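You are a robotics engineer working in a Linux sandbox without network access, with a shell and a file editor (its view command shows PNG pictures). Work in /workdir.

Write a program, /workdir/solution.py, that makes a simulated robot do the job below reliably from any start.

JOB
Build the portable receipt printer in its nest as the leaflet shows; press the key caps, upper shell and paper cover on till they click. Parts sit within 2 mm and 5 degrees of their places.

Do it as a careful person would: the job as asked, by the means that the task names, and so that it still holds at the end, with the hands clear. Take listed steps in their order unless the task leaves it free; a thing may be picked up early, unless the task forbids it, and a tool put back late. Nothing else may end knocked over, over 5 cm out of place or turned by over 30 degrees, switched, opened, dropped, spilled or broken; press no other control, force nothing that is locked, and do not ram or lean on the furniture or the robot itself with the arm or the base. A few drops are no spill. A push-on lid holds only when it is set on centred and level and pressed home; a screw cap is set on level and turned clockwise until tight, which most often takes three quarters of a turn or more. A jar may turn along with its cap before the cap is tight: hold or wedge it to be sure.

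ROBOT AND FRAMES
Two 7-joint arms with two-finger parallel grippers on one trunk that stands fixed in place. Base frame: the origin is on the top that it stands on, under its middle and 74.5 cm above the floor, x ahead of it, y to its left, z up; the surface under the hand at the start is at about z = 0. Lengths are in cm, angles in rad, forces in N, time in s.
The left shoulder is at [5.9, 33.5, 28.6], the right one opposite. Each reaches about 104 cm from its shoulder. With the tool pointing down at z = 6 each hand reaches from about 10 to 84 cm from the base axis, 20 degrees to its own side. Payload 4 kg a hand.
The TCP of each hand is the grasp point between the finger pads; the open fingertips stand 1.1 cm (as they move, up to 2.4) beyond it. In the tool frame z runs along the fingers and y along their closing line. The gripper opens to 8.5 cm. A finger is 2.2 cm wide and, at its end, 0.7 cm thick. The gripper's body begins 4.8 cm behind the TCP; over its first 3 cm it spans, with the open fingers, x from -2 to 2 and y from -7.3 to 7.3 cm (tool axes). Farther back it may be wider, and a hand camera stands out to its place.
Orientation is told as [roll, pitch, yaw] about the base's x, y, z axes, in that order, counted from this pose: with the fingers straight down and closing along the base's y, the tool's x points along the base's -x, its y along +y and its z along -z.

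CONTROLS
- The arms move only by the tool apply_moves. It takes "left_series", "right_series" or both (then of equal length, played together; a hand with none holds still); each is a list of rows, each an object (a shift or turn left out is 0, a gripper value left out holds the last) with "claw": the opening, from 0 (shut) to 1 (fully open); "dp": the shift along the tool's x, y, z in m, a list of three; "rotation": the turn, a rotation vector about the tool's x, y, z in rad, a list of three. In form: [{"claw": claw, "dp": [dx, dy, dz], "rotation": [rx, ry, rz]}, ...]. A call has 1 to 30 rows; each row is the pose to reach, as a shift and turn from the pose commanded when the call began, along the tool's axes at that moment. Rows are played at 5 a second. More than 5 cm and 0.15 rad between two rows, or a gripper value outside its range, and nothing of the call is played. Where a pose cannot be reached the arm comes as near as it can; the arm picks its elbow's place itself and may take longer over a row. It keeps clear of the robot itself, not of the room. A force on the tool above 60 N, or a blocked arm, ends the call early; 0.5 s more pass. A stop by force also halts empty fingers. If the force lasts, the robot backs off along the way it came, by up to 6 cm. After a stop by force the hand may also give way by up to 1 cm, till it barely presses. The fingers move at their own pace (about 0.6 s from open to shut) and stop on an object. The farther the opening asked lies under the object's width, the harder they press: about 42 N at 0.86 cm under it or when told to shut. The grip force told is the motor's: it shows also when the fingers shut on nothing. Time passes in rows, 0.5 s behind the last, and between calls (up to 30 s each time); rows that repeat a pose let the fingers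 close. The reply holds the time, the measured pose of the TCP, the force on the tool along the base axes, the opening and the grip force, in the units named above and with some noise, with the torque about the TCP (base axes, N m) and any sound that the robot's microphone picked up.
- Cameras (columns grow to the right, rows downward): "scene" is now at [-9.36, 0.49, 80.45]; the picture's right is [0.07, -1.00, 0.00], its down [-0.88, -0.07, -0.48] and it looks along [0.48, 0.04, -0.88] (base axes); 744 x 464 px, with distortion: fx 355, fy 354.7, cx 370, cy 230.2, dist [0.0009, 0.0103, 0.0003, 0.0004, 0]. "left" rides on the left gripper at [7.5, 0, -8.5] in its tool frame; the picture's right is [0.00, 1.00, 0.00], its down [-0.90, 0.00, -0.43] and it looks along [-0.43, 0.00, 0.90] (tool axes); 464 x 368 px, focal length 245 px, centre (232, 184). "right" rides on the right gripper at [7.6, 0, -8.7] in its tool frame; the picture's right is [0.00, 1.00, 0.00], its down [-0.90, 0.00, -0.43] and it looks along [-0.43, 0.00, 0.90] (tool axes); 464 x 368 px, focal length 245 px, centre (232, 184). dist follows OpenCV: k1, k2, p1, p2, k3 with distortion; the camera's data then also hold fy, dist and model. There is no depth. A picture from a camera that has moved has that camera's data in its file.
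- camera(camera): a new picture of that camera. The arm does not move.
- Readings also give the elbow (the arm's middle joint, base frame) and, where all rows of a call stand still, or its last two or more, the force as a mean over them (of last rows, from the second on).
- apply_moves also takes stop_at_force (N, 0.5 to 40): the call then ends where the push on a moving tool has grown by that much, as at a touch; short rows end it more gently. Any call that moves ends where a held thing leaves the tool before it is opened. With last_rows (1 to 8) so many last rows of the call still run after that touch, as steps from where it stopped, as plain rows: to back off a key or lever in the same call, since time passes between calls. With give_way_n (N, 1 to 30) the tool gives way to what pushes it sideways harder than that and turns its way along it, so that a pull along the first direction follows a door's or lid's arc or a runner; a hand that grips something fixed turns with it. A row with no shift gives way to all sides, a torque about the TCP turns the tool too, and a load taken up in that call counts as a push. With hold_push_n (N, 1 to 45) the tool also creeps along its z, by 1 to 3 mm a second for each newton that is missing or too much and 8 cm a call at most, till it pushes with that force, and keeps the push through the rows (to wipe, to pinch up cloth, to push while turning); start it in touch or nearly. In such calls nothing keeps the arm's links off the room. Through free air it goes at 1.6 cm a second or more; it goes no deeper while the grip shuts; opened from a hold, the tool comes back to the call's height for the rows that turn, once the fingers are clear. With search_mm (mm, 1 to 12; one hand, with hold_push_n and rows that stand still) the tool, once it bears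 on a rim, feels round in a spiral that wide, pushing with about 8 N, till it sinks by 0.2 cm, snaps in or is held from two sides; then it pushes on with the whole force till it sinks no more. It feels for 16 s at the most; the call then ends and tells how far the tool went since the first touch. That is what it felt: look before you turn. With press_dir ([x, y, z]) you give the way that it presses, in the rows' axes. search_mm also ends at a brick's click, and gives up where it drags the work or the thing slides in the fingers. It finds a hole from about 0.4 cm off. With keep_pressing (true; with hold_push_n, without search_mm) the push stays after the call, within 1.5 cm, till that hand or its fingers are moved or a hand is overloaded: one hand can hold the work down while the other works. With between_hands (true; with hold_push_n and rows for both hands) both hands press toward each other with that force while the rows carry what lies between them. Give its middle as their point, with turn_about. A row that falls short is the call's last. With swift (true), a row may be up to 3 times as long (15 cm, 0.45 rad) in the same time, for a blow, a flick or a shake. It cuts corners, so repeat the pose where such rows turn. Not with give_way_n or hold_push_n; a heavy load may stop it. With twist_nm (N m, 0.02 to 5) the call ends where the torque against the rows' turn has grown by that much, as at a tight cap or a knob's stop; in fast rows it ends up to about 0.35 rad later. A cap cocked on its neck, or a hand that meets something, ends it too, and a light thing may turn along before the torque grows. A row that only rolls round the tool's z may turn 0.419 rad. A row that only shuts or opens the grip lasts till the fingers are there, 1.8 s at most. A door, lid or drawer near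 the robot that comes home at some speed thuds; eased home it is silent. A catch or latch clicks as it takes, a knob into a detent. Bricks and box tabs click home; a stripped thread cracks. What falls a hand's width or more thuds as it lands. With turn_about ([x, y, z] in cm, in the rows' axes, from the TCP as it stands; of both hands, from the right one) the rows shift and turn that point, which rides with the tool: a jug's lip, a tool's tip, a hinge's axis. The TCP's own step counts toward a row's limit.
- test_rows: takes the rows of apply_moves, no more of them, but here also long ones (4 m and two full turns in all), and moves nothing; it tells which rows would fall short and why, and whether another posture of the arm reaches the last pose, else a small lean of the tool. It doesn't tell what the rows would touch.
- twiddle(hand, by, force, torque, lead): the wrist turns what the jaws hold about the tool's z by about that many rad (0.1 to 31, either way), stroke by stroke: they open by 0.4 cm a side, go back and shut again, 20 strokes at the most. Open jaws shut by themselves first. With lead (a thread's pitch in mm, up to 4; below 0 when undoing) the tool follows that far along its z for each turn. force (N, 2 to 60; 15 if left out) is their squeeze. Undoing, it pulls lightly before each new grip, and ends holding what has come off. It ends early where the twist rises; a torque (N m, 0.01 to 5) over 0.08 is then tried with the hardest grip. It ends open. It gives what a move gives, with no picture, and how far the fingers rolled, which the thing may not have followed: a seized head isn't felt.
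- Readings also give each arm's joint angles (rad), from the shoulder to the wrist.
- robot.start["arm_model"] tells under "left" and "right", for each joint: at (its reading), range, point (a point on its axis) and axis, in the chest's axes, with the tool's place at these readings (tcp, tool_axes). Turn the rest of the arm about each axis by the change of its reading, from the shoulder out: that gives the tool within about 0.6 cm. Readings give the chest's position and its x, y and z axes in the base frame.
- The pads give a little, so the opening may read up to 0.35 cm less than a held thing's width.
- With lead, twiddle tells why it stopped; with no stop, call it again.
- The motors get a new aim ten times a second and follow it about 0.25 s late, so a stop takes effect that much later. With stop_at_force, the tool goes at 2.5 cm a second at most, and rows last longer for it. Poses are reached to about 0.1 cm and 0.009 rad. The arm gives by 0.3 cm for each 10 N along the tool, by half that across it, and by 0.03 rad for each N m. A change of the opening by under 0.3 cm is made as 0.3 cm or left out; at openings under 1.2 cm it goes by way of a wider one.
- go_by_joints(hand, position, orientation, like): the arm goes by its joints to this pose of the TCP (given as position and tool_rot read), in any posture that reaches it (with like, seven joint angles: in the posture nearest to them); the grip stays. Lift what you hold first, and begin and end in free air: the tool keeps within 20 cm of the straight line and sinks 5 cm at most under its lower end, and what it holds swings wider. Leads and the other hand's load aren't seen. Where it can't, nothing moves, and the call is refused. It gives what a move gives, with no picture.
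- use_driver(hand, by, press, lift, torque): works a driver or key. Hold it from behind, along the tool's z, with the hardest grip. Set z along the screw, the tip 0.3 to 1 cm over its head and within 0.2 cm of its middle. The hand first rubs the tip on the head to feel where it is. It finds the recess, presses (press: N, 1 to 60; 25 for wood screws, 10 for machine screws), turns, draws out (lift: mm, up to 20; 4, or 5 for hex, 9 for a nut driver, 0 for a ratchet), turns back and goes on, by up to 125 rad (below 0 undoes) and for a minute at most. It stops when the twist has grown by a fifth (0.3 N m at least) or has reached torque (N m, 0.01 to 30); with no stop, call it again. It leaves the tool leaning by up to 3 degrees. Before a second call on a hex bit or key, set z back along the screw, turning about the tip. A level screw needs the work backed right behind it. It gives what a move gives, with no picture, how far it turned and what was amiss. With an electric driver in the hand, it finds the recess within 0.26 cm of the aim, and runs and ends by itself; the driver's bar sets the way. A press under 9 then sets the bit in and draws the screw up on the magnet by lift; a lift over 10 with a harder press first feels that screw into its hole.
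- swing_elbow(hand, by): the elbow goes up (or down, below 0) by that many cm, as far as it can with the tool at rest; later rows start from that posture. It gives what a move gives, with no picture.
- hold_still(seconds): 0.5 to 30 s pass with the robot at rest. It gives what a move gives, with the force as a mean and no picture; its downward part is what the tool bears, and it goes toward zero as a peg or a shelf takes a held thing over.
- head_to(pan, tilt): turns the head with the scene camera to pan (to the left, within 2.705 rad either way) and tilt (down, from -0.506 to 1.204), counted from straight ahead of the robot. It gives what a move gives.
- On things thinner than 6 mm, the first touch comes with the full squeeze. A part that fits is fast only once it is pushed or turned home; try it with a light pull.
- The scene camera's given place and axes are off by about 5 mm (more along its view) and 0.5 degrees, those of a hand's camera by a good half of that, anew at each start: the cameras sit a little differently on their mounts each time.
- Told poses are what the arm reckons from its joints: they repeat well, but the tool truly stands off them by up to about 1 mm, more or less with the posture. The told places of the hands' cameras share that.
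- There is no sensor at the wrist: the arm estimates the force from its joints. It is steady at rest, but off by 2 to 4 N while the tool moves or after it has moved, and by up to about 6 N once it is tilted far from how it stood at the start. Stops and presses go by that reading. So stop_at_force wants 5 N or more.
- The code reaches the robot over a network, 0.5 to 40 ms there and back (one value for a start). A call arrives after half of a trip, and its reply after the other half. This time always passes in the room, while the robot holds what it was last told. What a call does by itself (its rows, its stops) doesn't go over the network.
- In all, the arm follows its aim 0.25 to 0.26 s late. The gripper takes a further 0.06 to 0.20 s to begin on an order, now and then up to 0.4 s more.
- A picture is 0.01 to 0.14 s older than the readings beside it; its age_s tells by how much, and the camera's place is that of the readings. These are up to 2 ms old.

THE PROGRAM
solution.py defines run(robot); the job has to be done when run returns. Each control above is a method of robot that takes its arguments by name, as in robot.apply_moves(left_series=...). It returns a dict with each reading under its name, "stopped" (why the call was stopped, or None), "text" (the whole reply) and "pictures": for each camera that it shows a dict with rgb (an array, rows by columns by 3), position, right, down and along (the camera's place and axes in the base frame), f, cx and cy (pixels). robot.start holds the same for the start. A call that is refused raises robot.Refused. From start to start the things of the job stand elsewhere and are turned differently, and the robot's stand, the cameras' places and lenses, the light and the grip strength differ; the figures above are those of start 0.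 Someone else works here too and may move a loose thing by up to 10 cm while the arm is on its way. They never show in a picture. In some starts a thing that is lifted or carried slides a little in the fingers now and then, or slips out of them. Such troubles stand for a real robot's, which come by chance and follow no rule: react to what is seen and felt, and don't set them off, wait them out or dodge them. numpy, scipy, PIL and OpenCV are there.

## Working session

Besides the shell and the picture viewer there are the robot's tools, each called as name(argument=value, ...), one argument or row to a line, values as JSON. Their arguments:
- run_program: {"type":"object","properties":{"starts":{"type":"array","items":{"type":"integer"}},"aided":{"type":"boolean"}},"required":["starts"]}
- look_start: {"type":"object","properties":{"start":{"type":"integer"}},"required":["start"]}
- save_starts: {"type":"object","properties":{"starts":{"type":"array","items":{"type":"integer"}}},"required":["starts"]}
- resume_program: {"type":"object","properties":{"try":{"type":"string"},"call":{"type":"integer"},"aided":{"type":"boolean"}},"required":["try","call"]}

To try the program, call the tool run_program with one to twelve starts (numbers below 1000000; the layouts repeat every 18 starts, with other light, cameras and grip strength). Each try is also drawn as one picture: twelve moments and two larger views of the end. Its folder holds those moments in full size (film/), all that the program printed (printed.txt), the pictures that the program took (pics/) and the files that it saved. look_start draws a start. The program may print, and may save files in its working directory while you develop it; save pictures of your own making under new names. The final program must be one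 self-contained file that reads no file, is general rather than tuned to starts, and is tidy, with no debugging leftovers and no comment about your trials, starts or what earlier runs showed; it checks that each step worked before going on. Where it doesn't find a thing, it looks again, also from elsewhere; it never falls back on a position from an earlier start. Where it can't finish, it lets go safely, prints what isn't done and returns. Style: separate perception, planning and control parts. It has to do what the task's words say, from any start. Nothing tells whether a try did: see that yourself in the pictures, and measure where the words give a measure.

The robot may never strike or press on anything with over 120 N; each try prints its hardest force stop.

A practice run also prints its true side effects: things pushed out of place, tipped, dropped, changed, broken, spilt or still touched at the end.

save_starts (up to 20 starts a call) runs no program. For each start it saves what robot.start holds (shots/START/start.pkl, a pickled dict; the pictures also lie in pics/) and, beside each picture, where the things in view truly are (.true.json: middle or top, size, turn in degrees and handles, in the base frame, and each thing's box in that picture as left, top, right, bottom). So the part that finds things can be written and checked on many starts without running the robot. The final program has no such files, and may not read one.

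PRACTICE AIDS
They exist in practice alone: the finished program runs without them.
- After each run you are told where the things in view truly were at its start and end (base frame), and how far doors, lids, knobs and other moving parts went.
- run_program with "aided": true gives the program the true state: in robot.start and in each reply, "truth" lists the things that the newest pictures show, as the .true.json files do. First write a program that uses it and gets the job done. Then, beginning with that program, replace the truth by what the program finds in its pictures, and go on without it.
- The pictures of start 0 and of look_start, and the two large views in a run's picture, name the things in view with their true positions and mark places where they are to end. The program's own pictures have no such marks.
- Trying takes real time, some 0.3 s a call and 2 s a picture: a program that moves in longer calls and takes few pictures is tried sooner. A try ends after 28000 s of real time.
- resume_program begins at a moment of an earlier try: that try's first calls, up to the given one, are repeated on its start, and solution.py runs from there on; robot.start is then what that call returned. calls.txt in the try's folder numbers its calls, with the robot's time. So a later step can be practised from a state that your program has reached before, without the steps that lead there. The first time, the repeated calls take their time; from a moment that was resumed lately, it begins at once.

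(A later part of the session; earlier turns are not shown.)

View /tmp/m0.png

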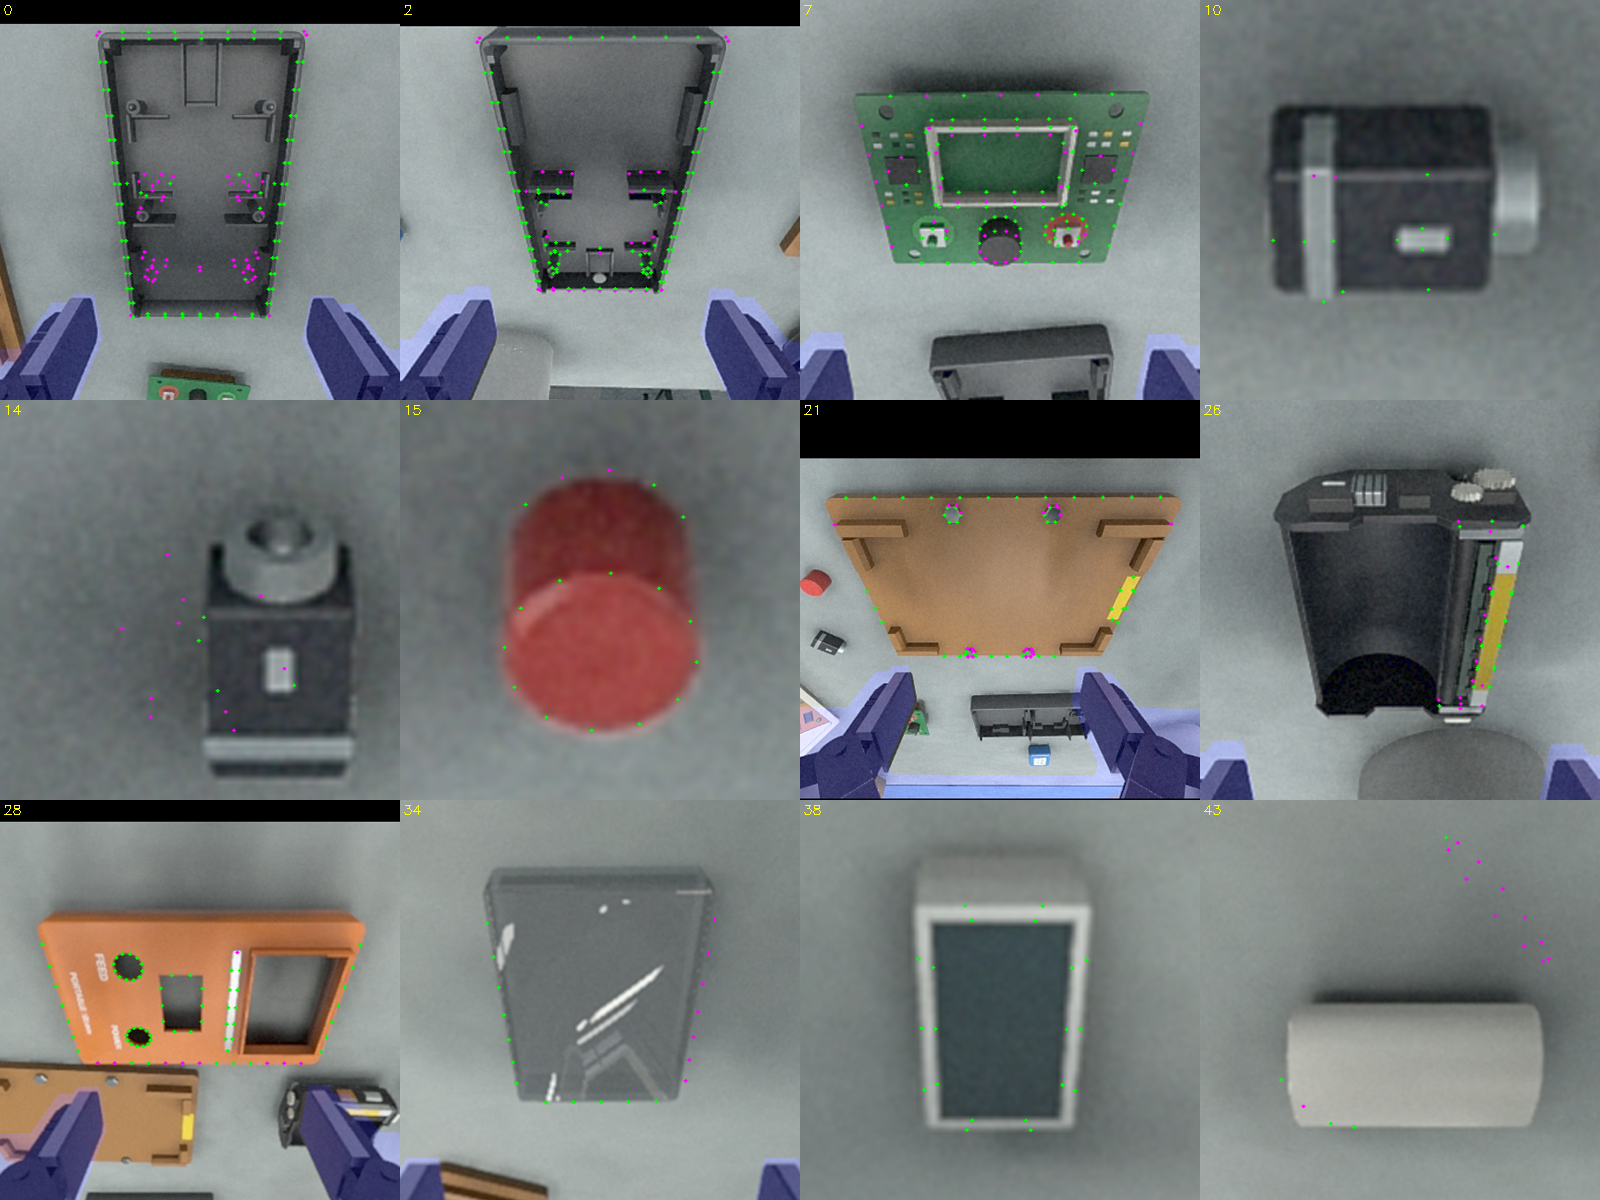

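```bash
cd /workdir; ls; ls src dev runs; wc -l src/* dev/*.py; cat src/a_head.py src/b_model.py
```

```text
dev
pics
runs
shots
solution.py
src
start0
dev:
ba.py
base.py
cal17.pkl
kin0.py
lib.py
mot0.py
rect.py
sheet.py
tomo.py

runs:
002_start5
003_start0
004_start4
005_start15
006_start15
007_start17
008_start15

src:
a_head.py
b_model.py
c_see.py
   71 src/a_head.py
  180 src/b_model.py
  381 src/c_see.py
  104 dev/ba.py
   34 dev/base.py
   29 dev/kin0.py
   25 dev/lib.py
   62 dev/mot0.py
   17 dev/rect.py
   16 dev/sheet.py
   44 dev/tomo.py
  963 total
"""Builds the portable receipt printer in its nest, in the order of the leaflet.

Lengths are in cm, angles in rad, forces in N. A pose is a 4 x 4 matrix in the base frame.
The file has five parts: models of the things, perception, planning, control, and the job.
"""
from collections import namedtuple
from itertools import product

import cv2
import numpy as np
from scipy.spatial.transform import Rotation

PI = np.pi
SIDES = ("left", "right")
FINGERS_DOWN = np.diag([-1.0, 1.0, -1.0, 1.0])
CORNERS = np.array(list(product((-1, 1), repeat=3)), float)


class Trouble(Exception):
    """A step did not work."""


def pose_at(x=0.0, y=0.0, z=0.0, yaw=0.0, pitch=0.0, roll=0.0):
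    pose = np.eye(4)
    pose[:3, :3] = Rotation.from_euler("xyz", [roll, pitch, yaw]).as_matrix()
    pose[:3, 3] = x, y, z
    return pose


def shifted(pose, shift):
    out = pose.copy()
    out[:3, 3] += shift
    return out


def raised(pose, height):
    return shifted(pose, [0.0, 0.0, height])


def twisted(pose, twist):
    """The pose after a shift and a turn (a rotation vector) along its own axes."""
    step = np.eye(4)
    step[:3, :3] = Rotation.from_rotvec(twist[3:]).as_matrix()
    step[:3, 3] = twist[:3]
    return pose @ step


def inverse(pose):
    return np.linalg.inv(pose)


def twist_between(a, b):
    step = inverse(a) @ b
    return np.r_[step[:3, 3], Rotation.from_matrix(step[:3, :3]).as_rotvec()]


def placed(pose, points):
    return np.asarray(points, float) @ pose[:3, :3].T + pose[:3, 3]


def heading(pose):
    return np.arctan2(pose[1, 0], pose[0, 0])


def wrapped(angle):
    return (angle + PI) % (2 * PI) - PI


def unit(v):
    return v / np.maximum(np.linalg.norm(v, axis=-1, keepdims=True), 1e-9)


# ======================================================================== models of the things

# Colours are given as multiples of the bench top's colour in the same picture.
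BENCH = (1.0, 1.0, 1.0)
BROWN = (1.1, 0.68, 0.38)
YELLOW = (1.6, 1.25, 0.35)
STEEL = (1.4, 1.3, 1.33)
WHITE = (1.6, 1.45, 1.42)
PAPER = (1.45, 1.3, 1.25)
GREY = (0.58, 0.53, 0.56)
BLACK = (0.3, 0.27, 0.3)
SHADE = (0.45, 0.38, 0.36)
ORANGE = (1.62, 0.72, 0.36)
BLUE = (0.4, 0.8, 1.3)
PCB = (0.4, 0.72, 0.42)
GREEN = (0.35, 0.88, 0.42)
RED = (1.4, 0.38, 0.38)
GLASS = (0.33, 0.38, 0.42)
SMOKE = (0.64, 0.61, 0.64)

# A solid is a box, or a cylinder along one of its axes. Its edges are traced in pictures if `traced`.
Solid = namedtuple("Solid", "centre half colour axis fillet traced")
# A grip: its place on the part, the fingertips' height, the closing line's direction, the width held.
# Only with a `fitting` grip is there room for the fingers where the part goes.
Grip = namedtuple("Grip", "x y tip direction width fitting")
# Where a part goes: on which host, at which pose there, how far above that it first meets its guides,
# and, for a part that clicks, where on it to press.
Seat = namedtuple("Seat", "host pose lead press")


def box(x, y, hx, hy, z0, z1, colour, fillet=0.0, traced=True, axis=-1):
    return Solid((x, y, (z0 + z1) / 2), (hx, hy, (z1 - z0) / 2), colour, axis, fillet, traced)


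def post(x, y, r, z0, z1, colour, traced=True):
    return box(x, y, r, r, z0, z1, colour, traced=traced, axis=2)


def mirrored(solids, axes=(0,)):
    for axis in axes:
        flip = np.where(np.arange(3) == axis, -1, 1)
        solids = solids + [s._replace(centre=tuple(flip * s.centre)) for s in solids]
    return solids


def tray(x, y, hx, hy, wall, z0, z1, colour, traced=True):
    return ([box(x + s * (hx - wall / 2), y, wall / 2, hy, z0, z1, colour, traced=traced) for s in (-1, 1)]
            + [box(x, y + s * (hy - wall / 2), hx, wall / 2, z0, z1, colour, traced=traced) for s in (-1, 1)])


class Shape:
    """A thing made of solids, in a frame whose origin lies under its middle."""

    def __init__(self, solids, fold=1, grips=(), seat=None, rests=(0.0,), lean=0.0, clear=False):
        self.solids, self.grips, self.seat = solids, grips, seat
        self.fold = fold        # how many turns about z look alike; 0 for a round thing
        self.rests = rests      # the heights at which it may lie
        self.lean = lean        # how far it leans about its x axis as it stands
        self.clear = clear
        self.centres = np.array([s.centre for s in solids], float)
        self.halves = np.array([s.half for s in solids], float)
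        self.colours = np.array([s.colour for s in solids], float)
        self.round = np.array([[s.axis >= 0 and k != s.axis for k in range(3)] for s in solids])
        low, high = (self.centres - self.halves).min(0), (self.centres + self.halves).max(0)
        self.middle, self.half, self.top = (low + high) / 2, (high - low) / 2, high[2]
        self.radius = float(np.hypot(*self.half[:2]))

    def lying(self, x, y, yaw, z=None):
        return pose_at(x, y, self.rests[0] if z is None else z, yaw, roll=self.lean)


def across(width, tip, direction, fitting=True, slides=(0.0,), x=0.0, y=0.0):
    """Grips across a part, set off sideways by each of the slides."""
    return [Grip(x - s * np.sin(direction), y + s * np.cos(direction), tip, direction, width, fitting) for s in slides]


def key_cap(colour, x):
    grips = [g for tip in (0.55, 0.8) for k in range(12) for g in across(1.3, tip, k * PI / 12, slides=(0, 0.5, -0.5))]
    return Shape([post(0, 0, 0.64, 0, 1.25, colour)], fold=0, grips=grips,
                 seat=Seat("board", pose_at(x, -1.5, 0.6), 0.55, (0, 0, 1.25)))


def parts_bin(colour):
    return Shape([box(0, 0, 8.0, 5.75, 0, 0.4, tuple(0.7 * c for c in colour), traced=False)]
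                 + tray(0, 0, 8.5, 6.25, 0.6, 0, 7.5, colour), fold=2)


SHAPES = {
    "leaflet": Shape(
        [box(0, 14.85, 21, 14.85, 0, 0.3, PAPER), box(0, 27.6, 18.5, 0.9, 0.3, 0.31, (0.8, 0.72, 0.7), traced=False)]
        + [box(x, y, 2.2, 2.2, 0.3, 0.31, (1.0, 0.8, 0.7), traced=False)
           for x, y in [*product((-15, -5, 5, 15), (21, 12.8)), (-15, 4), (-2.5, 4.8), (12.5, 4.6)]], lean=1.1),
    "yellow bin": parts_bin((1.35, 1.0, 0.25)),
    "black bin": parts_bin((0.36, 0.34, 0.36)),
    "nest": Shape(
        [box(0, 0, 6.3, 8.9, 0, 0.8, BROWN, fillet=0.08), box(0, -8.29, 1.82, 0.41, 0.8, 0.81, YELLOW)]
        + mirrored([box(4.98, 6.7, 0.27, 1.6, 0.8, 1.7, BROWN, traced=False), box(3.6, 8.1, 1.0, 0.27, 0.8, 1.7, BROWN, traced=False),
                    box(4.6, 6.7, 0.12, 1.6, 0.8, 1.4, BROWN, traced=False), box(3.6, 7.7, 1.0, 0.12, 0.8, 1.4, BROWN, traced=False),
                    post(5.6, 2.5, 0.4, 0.8, 1.1, STEEL)], (0, 1))),
    "upper shell": Shape(
        [box(0, 0, 4.4, 7.5, 0, 1.8, ORANGE, fillet=0.3), box(0, -1.0, 1.77, 1.07, 1.8, 1.81, SHADE),
         box(0, 4.62, 3.0, 2.08, 1.8, 1.81, SHADE, traced=False), box(0, 1.66, 3.03, 0.2, 1.8, 2.0, STEEL)]
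        + mirrored([post(2.18, -3.57, 0.7, 1.8, 1.81, SHADE)]) + tray(0, 4.62, 3.22, 2.3, 0.22, 1.8, 2.55, ORANGE, traced=False),
        grips=across(6.44, 1.92, 0, y=3.5) + across(4.6, 2.08, PI / 2, y=4.62),
        seat=Seat("lower shell", pose_at(z=1.8), 1.7, (0, 0.75, 1.8))),
    "lower shell": Shape(
        [box(0, 0, 4.3, 7.4, 0, 0.24, GREY, traced=False)] + tray(0, 0, 4.4, 7.5, 0.24, 0, 1.8, GREY)
        + mirrored([post(3.0, -4.66, 0.3, 0.24, 2.3, GREY), post(3.0, 0.45, 0.3, 0.24, 2.3, GREY),
                    box(2.55, -4.28, 0.95, 0.08, 0.24, 1.0, GREY), box(2.55, -0.12, 0.95, 0.08, 0.24, 1.0, GREY),
                    box(3.58, -0.75, 0.08, 0.65, 0.24, 1.0, GREY), box(3.58, -3.65, 0.08, 0.65, 0.24, 1.0, GREY),
                    box(2.65, 1.12, 1.1, 0.1, 0.24, 1.9, GREY), box(3.92, 4.3, 0.24, 1.2, 0.24, 1.3, GREY, traced=False),
                    box(0.86, -6.0, 0.08, 1.26, 0.24, 0.7, GREY)])
        + [box(0, -4.8, 0.9, 0.08, 0.24, 0.7, GREY), box(0, -7.25, 0.4, 0.02, 0.42, 1.22, BENCH, axis=1, traced=False)],
        grips=(across(0.24, 1.12, 0, x=4.28, y=-2.1) + across(0.24, 1.12, 0, x=-4.28, y=-2.1)
               + across(0.24, 0.7, PI / 2, y=7.38)),
        seat=Seat("nest", pose_at(z=0.8), 1.0, None)),
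    "board": Shape(
        [box(0, 0, 3.8, 3.0, 0, 0.16, PCB), post(0, -1.6, 0.7, 0.16, 0.9, BLACK), post(2.2, -1.5, 0.7, 0.16, 0.17, RED)]
        + tray(0, 1.1, 1.97, 1.26, 0.2, 0.16, 0.66, PAPER)
        + mirrored([box(2.85, 0.86, 0.455, 0.455, 0.16, 0.28, BLACK), box(2.2, -1.5, 0.385, 0.385, 0.16, 0.54, STEEL),
                    post(2.2, -1.5, 0.16, 0.54, 1.1, SHADE, traced=False)]),
        rests=(1.4, 0.0), grips=across(7.6, -0.35, 0, slides=(0, 1.2, -1.2)) + across(6.0, -0.35, PI / 2, False),
        seat=Seat("lower shell", pose_at(0, -2.1, 2.3), 0.55, None)),
    "battery": Shape(
        [box(0, 0, 3.35, 1.85, 0, 1.9, BLUE, fillet=0.3), box(0, 0, 2.1, 1.05, 1.9, 1.91, WHITE)], fold=2,
        grips=across(3.7, 1.15, PI / 2, slides=(0, 0.4, -0.4)) + across(6.7, 0.8, 0, False),
        seat=Seat("lower shell", pose_at(0, -2.2, 0.24), 0.85, None)),
    "roll": Shape(
        [box(0, 0, 2.85, 1.5, 0, 3.0, WHITE, axis=0)], fold=2,
        grips=across(5.7, 2.3, 0) + across(3.0, 1.0, PI / 2, False, slides=(0, 1.2, -1.2)),
        seat=Seat("upper shell", pose_at(0, 4.62, -1.2), 3.85, None)),
    "printer module": Shape(
        [box(0, 0, 3.05, 2.6, 0, 0.5, BLACK, traced=False), box(0, -2.55, 3.05, 0.1, 0, 2.6, BLACK, traced=False),
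         box(0, 2.1, 3.05, 0.7, 0, 2.9, BLACK, traced=False), box(0, 2.55, 2.83, 0.24, 2.9, 3.16, STEEL),
         box(0, 2.55, 2.0, 0.24, 3.16, 3.17, YELLOW), box(0, 2.02, 2.62, 0.17, 2.9, 2.95, (0.9, 0.95, 0.9), traced=False)]
        + mirrored([box(3.19, 0.07, 0.11, 2.73, 0, 3.1, BLACK, traced=False), box(2.965, 2.01, 0.115, 0.685, 2.9, 3.16, STEEL),
                    box(3.4, 0, 0.15, 2.4, 0.8, 2.3, BLACK, traced=False)]),
        grips=across(6.6, 2.35, 0, slides=(0.6, 0)) + across(5.5, 1.8, PI / 2, False),
        seat=Seat("lower shell", pose_at(0, 4.15, 0.24, PI), 1.75, None)),
    "cradle": Shape([box(0, 0, 2.5, 2.0, 0, 0.6, BROWN)] + mirrored([box(0, 1.0, 2.0, 0.2, 0.6, 1.1, BROWN, traced=False)], (1,)),
                    fold=2),
    "cover": Shape(
        [box(0, 0, 3.5, 2.6, 0, 1.2, SMOKE, fillet=0.1)], fold=2, clear=True,
        grips=across(7.0, 0.4, 0) + across(5.2, 0.4, PI / 2, slides=(0, 1, -1)),
        seat=Seat("upper shell", pose_at(0, 4.62, 1.8), 0.85, (0, 0, 1.2))),
    "red cap": key_cap(RED, 2.2),
    "green cap": key_cap(GREEN, -2.2),
    "display": Shape(
        [box(0, 0, 1.68, 0.98, 0, 1.2, (1.3, 1.22, 1.2)), box(0, 0, 1.5, 0.81, 1.2, 1.21, GLASS)], fold=2,
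        grips=across(3.4, 0.6, 0) + across(2.0, 0.3, PI / 2, False, slides=(0, 0.8, -0.8)),
        seat=Seat("board", pose_at(0, 1.1, 0.16), 0.55, None)),
    "jack": Shape(
        [box(-0.15, 0, 0.95, 0.62, 0, 1.1, (0.42, 0.38, 0.42), fillet=0.08), box(-0.7, 0, 0.12, 0.66, 0, 1.13, STEEL),
         box(0.18, 0, 0.21, 0.11, 1.1, 1.14, STEEL), box(0.95, 0, 0.15, 0.4, 0.15, 0.95, STEEL, axis=0, traced=False)],
        grips=across(1.3, 0.55, PI / 2, x=-0.45) + across(2.2, 0.3, 0, False),
        seat=Seat("lower shell", pose_at(0, -6.05, 0.24, -PI / 2), 0.55, None)),
    "board rest": Shape([box(0, 0, 3.0, 2.2, 0, 1.4, BROWN)], fold=2),
}
STEPS = ("lower shell", "jack", "battery", "printer module", "board", "red cap", "green cap", "display",
         "upper shell", "roll", "cover")

FULL_OPENING = 8.5


def fingertip(opening):
    """How far the fingertips stand beyond the TCP."""
    return float(np.interp(opening, [0, 2.1, 4.3, 5.5, 6.8, 7.6, 8.5], [2.39, 2.4, 2.21, 2.01, 1.72, 1.46, 1.1]))


def hand_boxes(opening):
    """Centres and half sizes of boxes round the fingers (the first eight), gripper and cameras, in the tool frame."""
    w, t = opening / 2, fingertip(opening)
    finger = [(-1.1, 1.1, w, w + 0.72, t - 3.8, t), (-1.1, 1.1, w + 0.7, w + 1.28, t - 3.8, t - 0.55),
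              (-1.9, 1.9, w - 0.1, w + 3.1, t - 6.0, t - 3.6), (-2.0, 2.0, 0.0, 6.4 + 0.22 * w, -9.2, -4.8)]
    spans = finger + [(a, b, -d, -c, e, f) for a, b, c, d, e, f in finger]
    spans += [(-5.8, 3.8, -2.2, 2.2, -12.2, -8.2), (3.8, 10.5, -2.3, 2.3, -13.0, -8.0), (3.8, 8.8, -4.6, 4.6, -17.6, -13.2)]
    spans = np.array(spans).reshape(-1, 3, 2)
    return spans.mean(2), (spans[..., 1] - spans[..., 0]) / 2
```

```bash
cd /workdir; cat src/c_see.py; cat dev/lib.py; cat /tmp/t.py
```

```text
# ======================================================================== perception

class View:
    """A picture with its camera. `hidden` marks the pixels that the robot itself covers."""

    def __init__(self, picture, camera=None):
        self.rgb = picture["rgb"].astype(np.float32)
        self.camera = told_camera(picture) if camera is None else camera
        self.focal = np.array([picture["f"], picture.get("fy", picture["f"])], float)
        self.centre = np.array([picture["cx"], picture["cy"]], float)
        if "dist" in picture:
            matrix = np.array([[self.focal[0], 0, self.centre[0]], [0, self.focal[1], self.centre[1]], [0, 0, 1]])
            self.rgb = cv2.undistort(self.rgb, matrix, np.array(picture["dist"], float))
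        self.hidden = (self.rgb.max(2) == 0).astype(np.uint8)
        self.balanced = self.rgb / 128

    @property
    def eye(self):
        return self.camera[:3, 3]

    def depth(self, points):
        return (points - self.eye) @ self.camera[:3, 2]

    def project(self, points):
        local = (points - self.eye) @ self.camera[:3, :3]
        return local[..., :2] / np.maximum(local[..., 2:], 0.1) * self.focal + self.centre

    def rays(self, pixels):
        flat = (pixels - self.centre) / self.focal
        return np.concatenate([flat, np.ones_like(flat[..., :1])], -1) @ self.camera[:3, :3].T

    def on_level(self, pixels, z):
        rays = self.rays(np.asarray(pixels, float))
        return self.eye + rays * (z - self.eye[2]) / np.minimum(rays[..., 2:], -0.05)

    def shows(self, pixels):
        return sample(1 - self.hidden, pixels, cv2.INTER_NEAREST, cv2.BORDER_CONSTANT) > 0

    def hide_hull(self, points):
        points = points[self.depth(points) > 1.0]
        if len(points) > 2:
            cv2.fillConvexPoly(self.hidden, cv2.convexHull(np.round(self.project(points)).astype(np.int32)), 1)

    def hide_hand(self, tool, opening, count=None):
        for centre, half in list(zip(*hand_boxes(opening)))[:count]:
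            self.hide_hull(placed(tool, centre + CORNERS * (half + 0.04)))

    def hide_spheres(self, spheres):
        for sphere, depth, pixel in zip(spheres, self.depth(spheres[:, :3]), self.project(spheres[:, :3])):
            if depth > sphere[3]:
                stretch = np.linalg.norm(sphere[:3] - self.eye) / depth
                cv2.circle(self.hidden, tuple(int(v) for v in pixel), int(sphere[3] * stretch * self.focal[0] / depth), 1, -1)

    def balance(self, middle, reach):
        """Expresses the colours as multiples of the bench top's, which prevails within `reach` of `middle`."""
        pixels = pixel_grid(0, self.rgb.shape[1], 0, self.rgb.shape[0], 4)
        near = np.linalg.norm(self.on_level(pixels, 0)[:, :2] - middle[:2], axis=1) < reach
        pixels = pixels[self.shows(pixels) & (near | (near.sum() < 200))]
        logs = np.log(sample(cv2.blur(self.rgb, (3, 3)), pixels) + 4)
        plain = (np.ptp(logs, axis=1) < 0.4) & (logs.mean(1) > np.percentile(logs.mean(1), 90) - 0.7)
        level = np.median(logs[plain] if plain.any() else logs, axis=0)
        for _ in range(4):
            weight = likeness(tone(np.exp(logs - level)), tone(np.ones(3)), 0.5)
            level = weight @ logs / weight.sum()
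        self.balanced = self.rgb / np.exp(level).astype(np.float32)


def told_camera(picture):
    camera = np.eye(4)
    camera[:3, :3] = Rotation.from_matrix(np.array([picture[k] for k in ("right", "down", "along")]).T).as_matrix()
    camera[:3, 3] = picture["position"]
    return camera


def pixel_grid(u0, u1, v0, v1, step):
    return np.stack(np.meshgrid(np.arange(u0, u1, step), np.arange(v0, v1, step)), -1).reshape(-1, 2).astype(float)


def sample(image, pixels, how=cv2.INTER_LINEAR, border=cv2.BORDER_REPLICATE):
    flat = np.clip(pixels, -1e4, 1e4).astype(np.float32).reshape(-1, 2)
    rows = np.concatenate([flat, np.zeros((1024 - len(flat) % 1024, 2), np.float32)]).reshape(-1, 1024, 2)
    values = cv2.remap(image, rows, None, how, borderMode=border)
    return values.reshape(-1, *image.shape[2:])[:len(flat)].reshape(pixels.shape[:-1] + image.shape[2:])


def tone(colours):
    """Brightness and two hue measures, scaled so that 1 is a clear difference."""
    r, g, b = np.moveaxis(np.log(np.maximum(colours, 0) + 0.12), -1, 0)
    return np.stack([(r + g + b) / 3 / 0.22, (r - g) / 0.17, ((r + g) / 2 - b) / 0.17], -1).astype(np.float32)


def likeness(a, b, width=1.0):
    return 1 / (1 + ((a - b) ** 2).sum(-1) / (2 * width ** 2)) ** 2


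def first_hit(centres, halves, rounds, origin, rays):
    """For each ray: the distance to the first solid that it meets, that solid, and the normal there."""
    start = (origin - centres) / halves
    step = np.where(np.abs(rays) < 1e-9, 1e-9, rays)[:, None] / halves
    near, far = (-np.sign(step) - start) / step, (np.sign(step) - start) / step
    a, b, c = (step ** 2 * rounds).sum(-1) + 1e-12, (start * step * rounds).sum(-1), (start ** 2 * rounds).sum(-1) - 1
    root = np.sqrt(np.maximum(b * b - a * c, 0))
    near = np.where(rounds, ((-b - root) / a)[..., None], near)
    far = np.where(rounds, ((-b + root) / a)[..., None], far)
    distance = np.where((near.max(-1) < far.min(-1)) & (near.max(-1) > 0), near.max(-1), np.inf)
    solid = len(centres) - 1 - np.argmin(distance[:, ::-1], 1)
    ray = np.arange(len(rays))
    distance, near = distance[ray, solid], near[ray, solid]
    spot = start[solid] + step[ray, solid] * np.minimum(distance, 1e4)[:, None]
    return distance, solid, unit(spot * (near == near.max(-1, keepdims=True)))


def render(bodies, eye, rays):
    """The colour and the distance that each ray should show, given (shape, pose) pairs on the bench."""
    colour, distance = np.ones((len(rays), 3)), np.full(len(rays), np.inf)
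    for shape, pose in sorted(bodies, key=lambda body: body[0].clear):
        offset = placed(pose, shape.middle) - eye
        which = np.flatnonzero(np.linalg.norm(np.cross(unit(rays), offset), axis=1) < np.linalg.norm(shape.half) + 0.1)
        if not len(which):
            continue
        hit, solid, normal = first_hit(shape.centres, shape.halves, shape.round, placed(inverse(pose), eye),
                                       rays[which] @ pose[:3, :3])
        front = hit < distance[which]
        which, paint = which[front], shape.colours[solid[front]]
        if shape.clear:
            colour[which] = paint * (0.35 + 0.65 * colour[which])
        else:
            upward = normal[front, 2] if shape.lean else normal[front] @ pose[2, :3]
            colour[which] = paint * (0.58 + 0.42 * np.maximum(upward, 0))[:, None]
        distance[which] = hit[front]
    return colour, distance


# ---- rough search: compare the colours that a thing should show with the picture

def picture_of(view, shape, pose, others, count):
    """Points on and just around the thing as this camera sees it, their colours, and which of them are on it."""
    border = np.clip(0.22 * shape.radius, 0.55, 2.0)
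    half = shape.half + [border, border, 0.3 * border]
    corners = view.project(placed(pose, shape.middle + CORNERS * half)).clip(-500, 1200)
    (u0, v0), (u1, v1) = corners.min(0), corners.max(0) + 1
    step = np.sqrt((u1 - u0) * (v1 - v0) / count)
    rays = view.rays(pixel_grid(u0, u1, v0, v1, step))
    around, _, _ = first_hit(shape.middle[None], half[None], np.zeros((1, 3), bool), placed(inverse(pose), view.eye),
                             rays @ pose[:3, :3])
    rays, around = rays[np.isfinite(around)], around[np.isfinite(around)]
    colour, distance = render([(shape, pose)], view.eye, rays)
    on = np.isfinite(distance)
    if others:
        colour, _ = render([(shape, pose), *others], view.eye, rays)
    return view.eye + rays * np.where(on, distance, around)[:, None], colour, on


def match(view, shape, guess, reach, swing, others=(), levels=2):
    """The pose near the guess (within `reach` and `swing`) that looks most like the picture, and its score."""
    pixel = view.depth(placed(guess, shape.middle)) / view.focal[0]
    tones = tone(cv2.GaussianBlur(view.balanced, (0, 0), max(0.3, shape.radius / 25 / max(pixel, 0.03))))
    bench = tone(np.ones(3))
    step, turn = max(reach / 7, shape.radius / 10), PI / 15
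    swing = min(swing, PI / shape.fold) if shape.fold else 0.0
    best = (-1.0, guess)
    for _ in range(levels):
        offsets = np.arange(-np.ceil(reach / step), np.ceil(reach / step) + 1) * step
        shifts = np.array([(x, y, 0) for x in offsets for y in offsets])
        base, best = best[1], (-1.0, best[1])
        for yaw in np.arange(-round(swing / turn), round(swing / turn) + 1) * turn:
            pose = shape.lying(*base[:2, 3], heading(base) + yaw, base[2, 3])
            points, colour, on = picture_of(view, shape, pose, others, 600)
            if on.sum() < 5 or on.all():
                continue
            pixels = view.project(points + shifts[:, None])
            seen, shown = sample(tones, pixels), view.shows(pixels)
            alike = likeness(seen, tone(colour))
            gain = (alike - likeness(seen, bench))[:, on] * shown[:, on]
            inside = gain.sum(1) / np.maximum(shown[:, on].sum(1), 0.75 * on.sum())
            outside = np.where(shown[:, ~on], alike[:, ~on], 0.5).mean(1)
            score = inside * (0.2 + outside)
            if score.max() > best[0]:
                best = (float(score.max()), shifted(pose, shifts[score.argmax()]))
        reach, swing, step, turn = step, min(swing, turn), step / 3, turn / 3
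    return best[1], best[0]


def likely_places(view, shape, allowed, count):
    """Points of the bench around which the picture has the thing's colours."""
    scale = max(0.25, shape.radius / 12)
    grid = pixel_grid(-50, 100, -90, 90, scale)
    points = np.c_[grid, np.full(len(grid), placed(shape.lying(0, 0, 0), shape.middle)[2])]
    pixels = view.project(points)
    seen = sample(tone(view.balanced), pixels)
    alike = np.max([likeness(seen, t) for c in np.unique(shape.colours, axis=0) for t in (tone(c), tone(0.7 * c))], axis=0)
    gain = np.maximum(alike - likeness(seen, tone(np.ones(3))), 0) * (view.shows(pixels) & allowed(points))
    gain = gain.reshape(-1, len(np.arange(-50, 100, scale))).astype(np.float32)
    blur = 0.42 * shape.radius / scale
    blobs = cv2.GaussianBlur(gain, (0, 0), blur) - cv2.GaussianBlur(gain, (0, 0), 2.2 * blur)
    peaks = np.flatnonzero((blobs == cv2.dilate(blobs, np.ones((7, 7), np.uint8))) & (blobs > 0.03))
    return points[peaks[np.argsort(-blobs.ravel()[peaks])][:count]]


def search(view, shape, allowed, count=4):
    """Looks for a thing all over the picture; gives (score, pose) pairs, the best first."""
    finds = []
    for point in likely_places(view, shape, allowed, count):
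        guesses = [0.0] if not shape.lean else np.arange(6) * PI / 3
        for yaw in guesses:
            guess = shape.lying(0, 0, yaw)
            guess = shifted(guess, (point - placed(guess, shape.middle)) * [1, 1, 0])
            pose, score = match(view, shape, guess, 0.5 * shape.radius, PI / len(guesses), levels=1)
            finds.append((score, pose))
    finds = sorted(finds, key=lambda find: -find[0])[:2]
    finds = [match(view, shape, pose, 0.12 * shape.radius, 0.22)[::-1] for _, pose in finds]
    return sorted(finds, key=lambda find: -find[0])


# ---- fine fit: move the model till its edges lie on those in the picture

def edge_pieces(shape, eye):
    """Short runs of five points along the shape's edges, seen from `eye` in its own frame, with each run's inset."""
    runs, insets = [], []
    along = np.linspace(0.1, 0.9, 5)
    length = max(0.9, shape.radius / 8)

    def line(a, b, trim, inset=0.0):
        span = np.linalg.norm(b - a) - 2 * trim
        count = max(1, round(span / length))
        for k in range(count if span > 0.15 else 0):
            runs.append(a + np.outer(trim + span * (k + along) / count, unit(b - a)))
            insets.append(inset * np.ones(3))

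    for solid in (s for s in shape.solids if s.traced):
        centre, half, axes = np.array(solid.centre), np.array(solid.half), np.eye(3)
        if solid.axis < 0:
            for k, side, end in product((0, 1), (-1, 1), (1, -1) if half[2] > 0.1 and centre[2] > half[2] + 0.1 else (1,)):
                out, up = side * axes[1 - k], end * axes[2]
                middle = centre + (out + up) * half
                normal = unit(np.cross(axes[k], middle - eye))
                normal *= np.sign(normal @ (out + up))
                outline = min(normal @ out, normal @ up) > 0
                if outline or solid.fillet < 0.15:
                    inset = solid.fillet * (normal @ (out + up) - 1) * normal if outline else 0.0
                    line(middle - axes[k] * half, middle + axes[k] * half, min(0.55, 0.12 * half[k] + solid.fillet), inset)
        else:
            axis, (a, b) = axes[solid.axis], np.delete(axes, solid.axis, 0)
            radius, count = half @ a, 12 if half @ a > 0.5 else 6
            for end, k in product((1, -1) if half @ axis > 0.1 else (1,), range(count)):
                angle = (k + along) * 2 * PI / count
                runs.append(centre + end * axis * half + radius * (np.outer(np.cos(angle), a) + np.outer(np.sin(angle), b)))
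                insets.append(np.zeros(3))
            sight = eye - centre - axis * ((eye - centre) @ axis)
            sine = min(1.0, radius / np.linalg.norm(sight))
            for side in (-1, 1):
                middle = centre + radius * (sine * unit(sight) + side * np.sqrt(1 - sine ** 2) * np.cross(axis, unit(sight)))
                line(middle - axis * half, middle + axis * half, 0.2)
    return np.array(runs), np.array(insets)


class Edges:
    """How strongly the picture shows each visible edge piece of a thing, at offsets from where it should be."""

    def __init__(self, view, shape, pose, others, span):
        runs, insets = edge_pieces(shape, placed(inverse(pose), view.eye))
        points = placed(pose, runs)
        pixels = view.project(points)
        normals = unit(np.gradient(pixels, axis=1)) @ [[0, 1], [-1, 0]]
        probes = pixels[:, 2, None] + normals[:, 2, None] * np.array([-0.6, 0.6])[:, None]
        colour, distance = render([(shape, pose), *others], view.eye, view.rays(probes.reshape(-1, 2)))
        contrast = colour[1::2] - colour[::2]
        at_edge = np.abs(distance.reshape(-1, 2) - view.depth(points[:, 2])[:, None]).min(1) < 0.02 * view.depth(points[:, 2])
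        shown = view.shows(pixels[:, :, None] + normals[:, :, None] * np.array([-2.5, 2.5])[:, None]).all((1, 2))
        keep = at_edge & shown & (np.linalg.norm(contrast, axis=1) > 0.2)
        points, normals = placed(pose, runs - insets[:, None])[keep], normals[keep]
        self.points, self.count = points[:, 2], int(keep.sum())
        self.offsets = np.arange(-span, span + 0.01, 0.25)
        across_edge = np.arange(-span - 1, span + 1.01, 0.25)
        profiles = sample(view.balanced, view.project(points)[:, :, None] + normals[:, :, None] * across_edge[:, None],
                          cv2.INTER_CUBIC).mean(1)
        self.response = np.einsum("nkc,nc->nk", profiles[:, 8:] - profiles[:, :-8], unit(contrast[keep]))
        # Pixels across the edge for each cm that the piece moves.
        self.slopes = np.stack([((view.project(self.points + 1e-3 * axis) - view.project(self.points)) * normals[:, 2]).sum(1)
                                for axis in np.eye(3)], 1) / 1e-3

    def jacobian(self, frame):
        """Pixels across each edge for a twist of the thing along the axes of `frame`."""
        return np.c_[self.slopes @ frame[:3, :3], np.cross(self.points - frame[:3, 3], self.slopes) @ frame[:3, :3]]

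    def support(self, moves):
        """The mean edge strength for each row of offsets."""
        index = np.clip(np.round((moves - self.offsets[0]) * 4).astype(int), 0, len(self.offsets) - 1)
        strength = self.response / np.maximum(self.response.max(1, keepdims=True), 0.12)
        return np.maximum(strength, -0.2)[np.arange(self.count), index].mean(-1)

    def peaks(self):
        """The offset of the edge nearest to each piece, and whether there is one."""
        r = self.response
        tops = (r[:, 1:-1] >= r[:, :-2]) & (r[:, 1:-1] > r[:, 2:])
        merit = tops * r[:, 1:-1] * np.exp(-0.5 * (self.offsets[1:-1] / (0.6 * self.offsets[-1])) ** 2)
        n, k = np.arange(self.count), merit.argmax(1) + 1
        bend = np.minimum(r[n, k - 1] - 2 * r[n, k] + r[n, k + 1], -1e-6)
        return self.offsets[k] + 0.125 * np.clip((r[n, k - 1] - r[n, k + 1]) / bend, -1, 1), merit.max(1) > 0.04


def robust_step(jacobian, offsets, so_far, sigma):
    """The change that moves the edges by their offsets, ignoring strays, with a prior on the whole change."""
    step = np.zeros(len(sigma))
    for scale in (2.0, 1.2, 0.8, 0.6, 0.5, 0.5):
        weight = 1 / (1 + ((offsets - jacobian @ step) / scale) ** 2) ** 2 / 0.4 ** 2
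        step = np.linalg.solve(jacobian.T @ (jacobian * weight[:, None]) + np.diag(sigma ** -2.0),
                               jacobian.T @ (weight * offsets) - so_far / sigma ** 2)
    return step


Fit = namedtuple("Fit", "pose quality count")
ON_BENCH = np.array([0.3, 0.3, 0.02, 0.002, 0.002, 0.04])


def fit(view, shape, guess, others=(), sigma=ON_BENCH, frame=None):
    """Fits a thing's edges. `sigma` tells how far it may be off along the axes of `frame` (else level axes at it)."""
    frame = pose_at(*placed(guess, shape.middle)) if frame is None else frame
    sigma = sigma * (1 if shape.fold else np.array([1, 1, 1, 1, 1, 1e-3]))
    twist, relative = np.zeros(6), inverse(frame) @ guess
    edges = Edges(view, shape, guess, others, 12)
    if edges.count < 4:
        return Fit(guess, 0.0, edges.count)
    jacobian = edges.jacobian(frame)
    _, sizes, directions = np.linalg.svd(jacobian * sigma / np.sqrt(edges.count), full_matrices=False)
    grids = [np.linspace(-1.6, 1.6, 2 * int(min(10, 3.2 * size)) + 1) * (3.2 * size >= 1) for size in sizes[:3]]
    trials = np.array(list(product(*grids))) @ directions[:3]
    twist = sigma * trials[np.argmax(edges.support(trials * sigma @ jacobian.T) - 0.01 * (trials ** 2).sum(1))]
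    for span in (3, 2, 2, 2):
        pose = twisted(frame, twist) @ relative
        edges = Edges(view, shape, pose, others, span)
        if edges.count < 4:
            return Fit(guess, 0.0, edges.count)
        offsets, found = edges.peaks()
        jacobian = edges.jacobian(twisted(frame, twist))
        step = robust_step(jacobian[found], offsets[found], twist, sigma)
        twist = twist + step
    agree = found & (np.abs(offsets - jacobian @ step) < 0.8)
    return Fit(twisted(frame, twist) @ relative, agree.sum() / (edges.count + 2), edges.count)


def locate(view, shape, guess, reach, swing, others=(), sigma=ON_BENCH):
    """A rough search and then a fit, for each way round and each height that the thing may lie at."""
    pose, score = match(view, shape, guess, reach, swing, others)
    poses = [pose]
    if shape.fold == 1 and swing > PI / 2:
        middle = placed(pose, shape.middle)
        turned = pose_at(*middle, yaw=PI) @ pose_at(*-middle) @ pose
        poses.append(match(view, shape, turned, 0.4, 0.0, others)[0])
    fits = [fit(view, shape, pose, others, sigma) for pose in poses]
    return max(fits, key=lambda f: f.quality), score


def calibrate(views, shape, guess, others):
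    """How a hand camera truly sits (a twist from its told pose) and where the thing lies, from several views of it."""
    sigma = np.array([0.4, 0.4, 0.4, 0.01, 0.01, 0.01, 2.0, 2.0, 1e-3, 1e-4, 1e-4, 0.2])
    told = [view.camera for view in views]
    loose = np.array([0.35, 0.35, 0.35, 0.008, 0.008, 0.03])
    seen = [locate(view, shape, guess, 2.0, 0.2, others, loose)[0].pose for view in views]
    state = np.zeros(12)
    for spell in range(4):
        rows, offsets, count = [], [], 0
        pose = twisted(guess, state[6:])
        for view, camera, own in zip(views, told, seen):
            view.camera = twisted(camera, state[:6])
            edges = Edges(view, shape, pose if spell else own, others, 2.5)
            offset, found = edges.peaks()
            if not spell:
                offset = offset + edges.jacobian(pose) @ twist_between(pose, own)
            rows.append(np.c_[-edges.jacobian(view.camera), edges.jacobian(pose)][found])
            offsets.append(offset[found])
            count += edges.count
        rows, offsets = np.concatenate(rows), np.concatenate(offsets)
        if spell:
            step = robust_step(rows, offsets, state, sigma)
        else:
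            step = np.linalg.solve(rows.T @ rows + np.diag(sigma ** -2.0), rows.T @ offsets)
        state = state + step
    return state[:6], Fit(twisted(guess, state[6:]), np.sum(np.abs(offsets - rows @ step) < 0.8) / (count + 2), count)

import pickle,json,glob,time,sys
for _f in sorted(glob.glob('/workdir/src/[a-e]_*.py')): exec(compile(open(_f).read(),_f,'exec'))
np.set_printoptions(precision=3,suppress=True,linewidth=150)
NAMES={'grey lower shell':'lower shell','blue battery pack':'battery','charging jack':'jack','yellow-labelled printer module':'printer module','green control board':'board','display module':'display','white paper roll':'roll','green key cap':'green cap','red key cap':'red cap','orange upper shell':'upper shell','smoked paper cover':'cover','leaflet':'leaflet','roll cradle':'cradle','black parts bin':'black bin','yellow parts bin':'yellow bin','board rest':'board rest','nest':'nest'}
def true_pose(t):
    n=NAMES[t['name']]; c=t['centre']; y=np.radians(t['yaw']); sh=SHAPES[n]
    if n=='leaflet': return pose_at(c[0],c[1],0,y)@pose_at(0,-9.5,0,roll=sh.lean)
    return sh.lying(c[0],c[1],y,max(0,round(c[2]-sh.half[2],1)) if n in('board','roll') else 0)
def tool_pose(p,R):
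    T=np.eye(4); T[:3,:3]=R; T[:3,3]=p; return T
def draw(view,shape,pose,others=(),half=None,size=400,gamma=0.7):
    c=placed(pose,shape.middle); u,w=view.project(c); half=half or np.linalg.norm(shape.half)*1.25; k=size/(2*half*view.focal[0]/view.depth(c))
    M=np.array([[k,0,size/2-k*u],[0,k,size/2-k*w]])
    im=(255*(view.rgb.clip(0,255)/255.)**gamma).astype(np.uint8); im[...,2]=np.where(view.hidden>0,np.minimum(255,im[...,2].astype(int)+50),im[...,2])
    im=cv2.warpAffine(im,M,(size,size),flags=cv2.INTER_CUBIC)
    e=Edges(view,shape,pose,others,2)
    if e.count:
        o,f=e.peaks()
        for p,oo,ff in zip(view.project(e.points)@M[:,:2].T+M[:,2],o,f):
            cv2.circle(im,tuple(np.round(p*8).astype(int).tolist()),10,(0,255,0) if ff and abs(oo)<0.8 else (255,0,255),-1,cv2.LINE_AA,3)
    return im
def grid_save(ims,cols,out='/tmp/m0.png'):
    ims=list(ims)+[ims[0]*0]*(-len(ims)%cols)
    cv2.imwrite(out,np.concatenate([np.concatenate(ims[i:i+cols],1) for i in range(0,len(ims),cols)])[...,::-1])
def label(im,t): cv2.putText(im,t,(3,14),0,0.45,(255,255,0),1); return im
exec(open('/workdir/dev/lib.py').read())
v=pickle.load(open('/workdir/runs/007_start17/views.pkl','rb'))
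mL,mR,PO=pickle.load(open('/workdir/dev/cal17.pkl','rb'))
def mk(p,cal=True):
    cam=told_camera(p); T=tool_pose(p['tp'],p['tR'])
    if cal:
        m=mL if p['side']=='left' else mR
        cam=shifted(twisted(cam,np.r_[0,0,0,m[3:]]),p['tR']@m[:3])
    V=View(p,cam); V.hide_hand(T,p['opening'],8); V.balance(p['tp'],20); return V
ims=[]; last=None
for i,p in enumerate(v):
    n=NAMES[p['name']]; V=mk(p); t=dict(p['T'],name=p['name']); g=true_pose(t); t0=time.time()
    f,sc=locate(V,SHAPES[n],twisted(g,[0.6,-0.5,0,0,0,0.7]),1.5,PI)
    d=f.pose[:3,3]-g[:3,3]
    print(i,n,'sc %.2f q %.2f n %d'%(sc,f.quality,f.count),d.round(2),'%.1f'%np.degrees(wrapped(heading(f.pose)-heading(g))),'%.1fs'%(time.time()-t0))
    if i in (0,2,7,10,14,15,21,26,28,34,38,43): ims.append(label(draw(V,SHAPES[n],f.pose),str(i)))
grid_save(ims,4)
```

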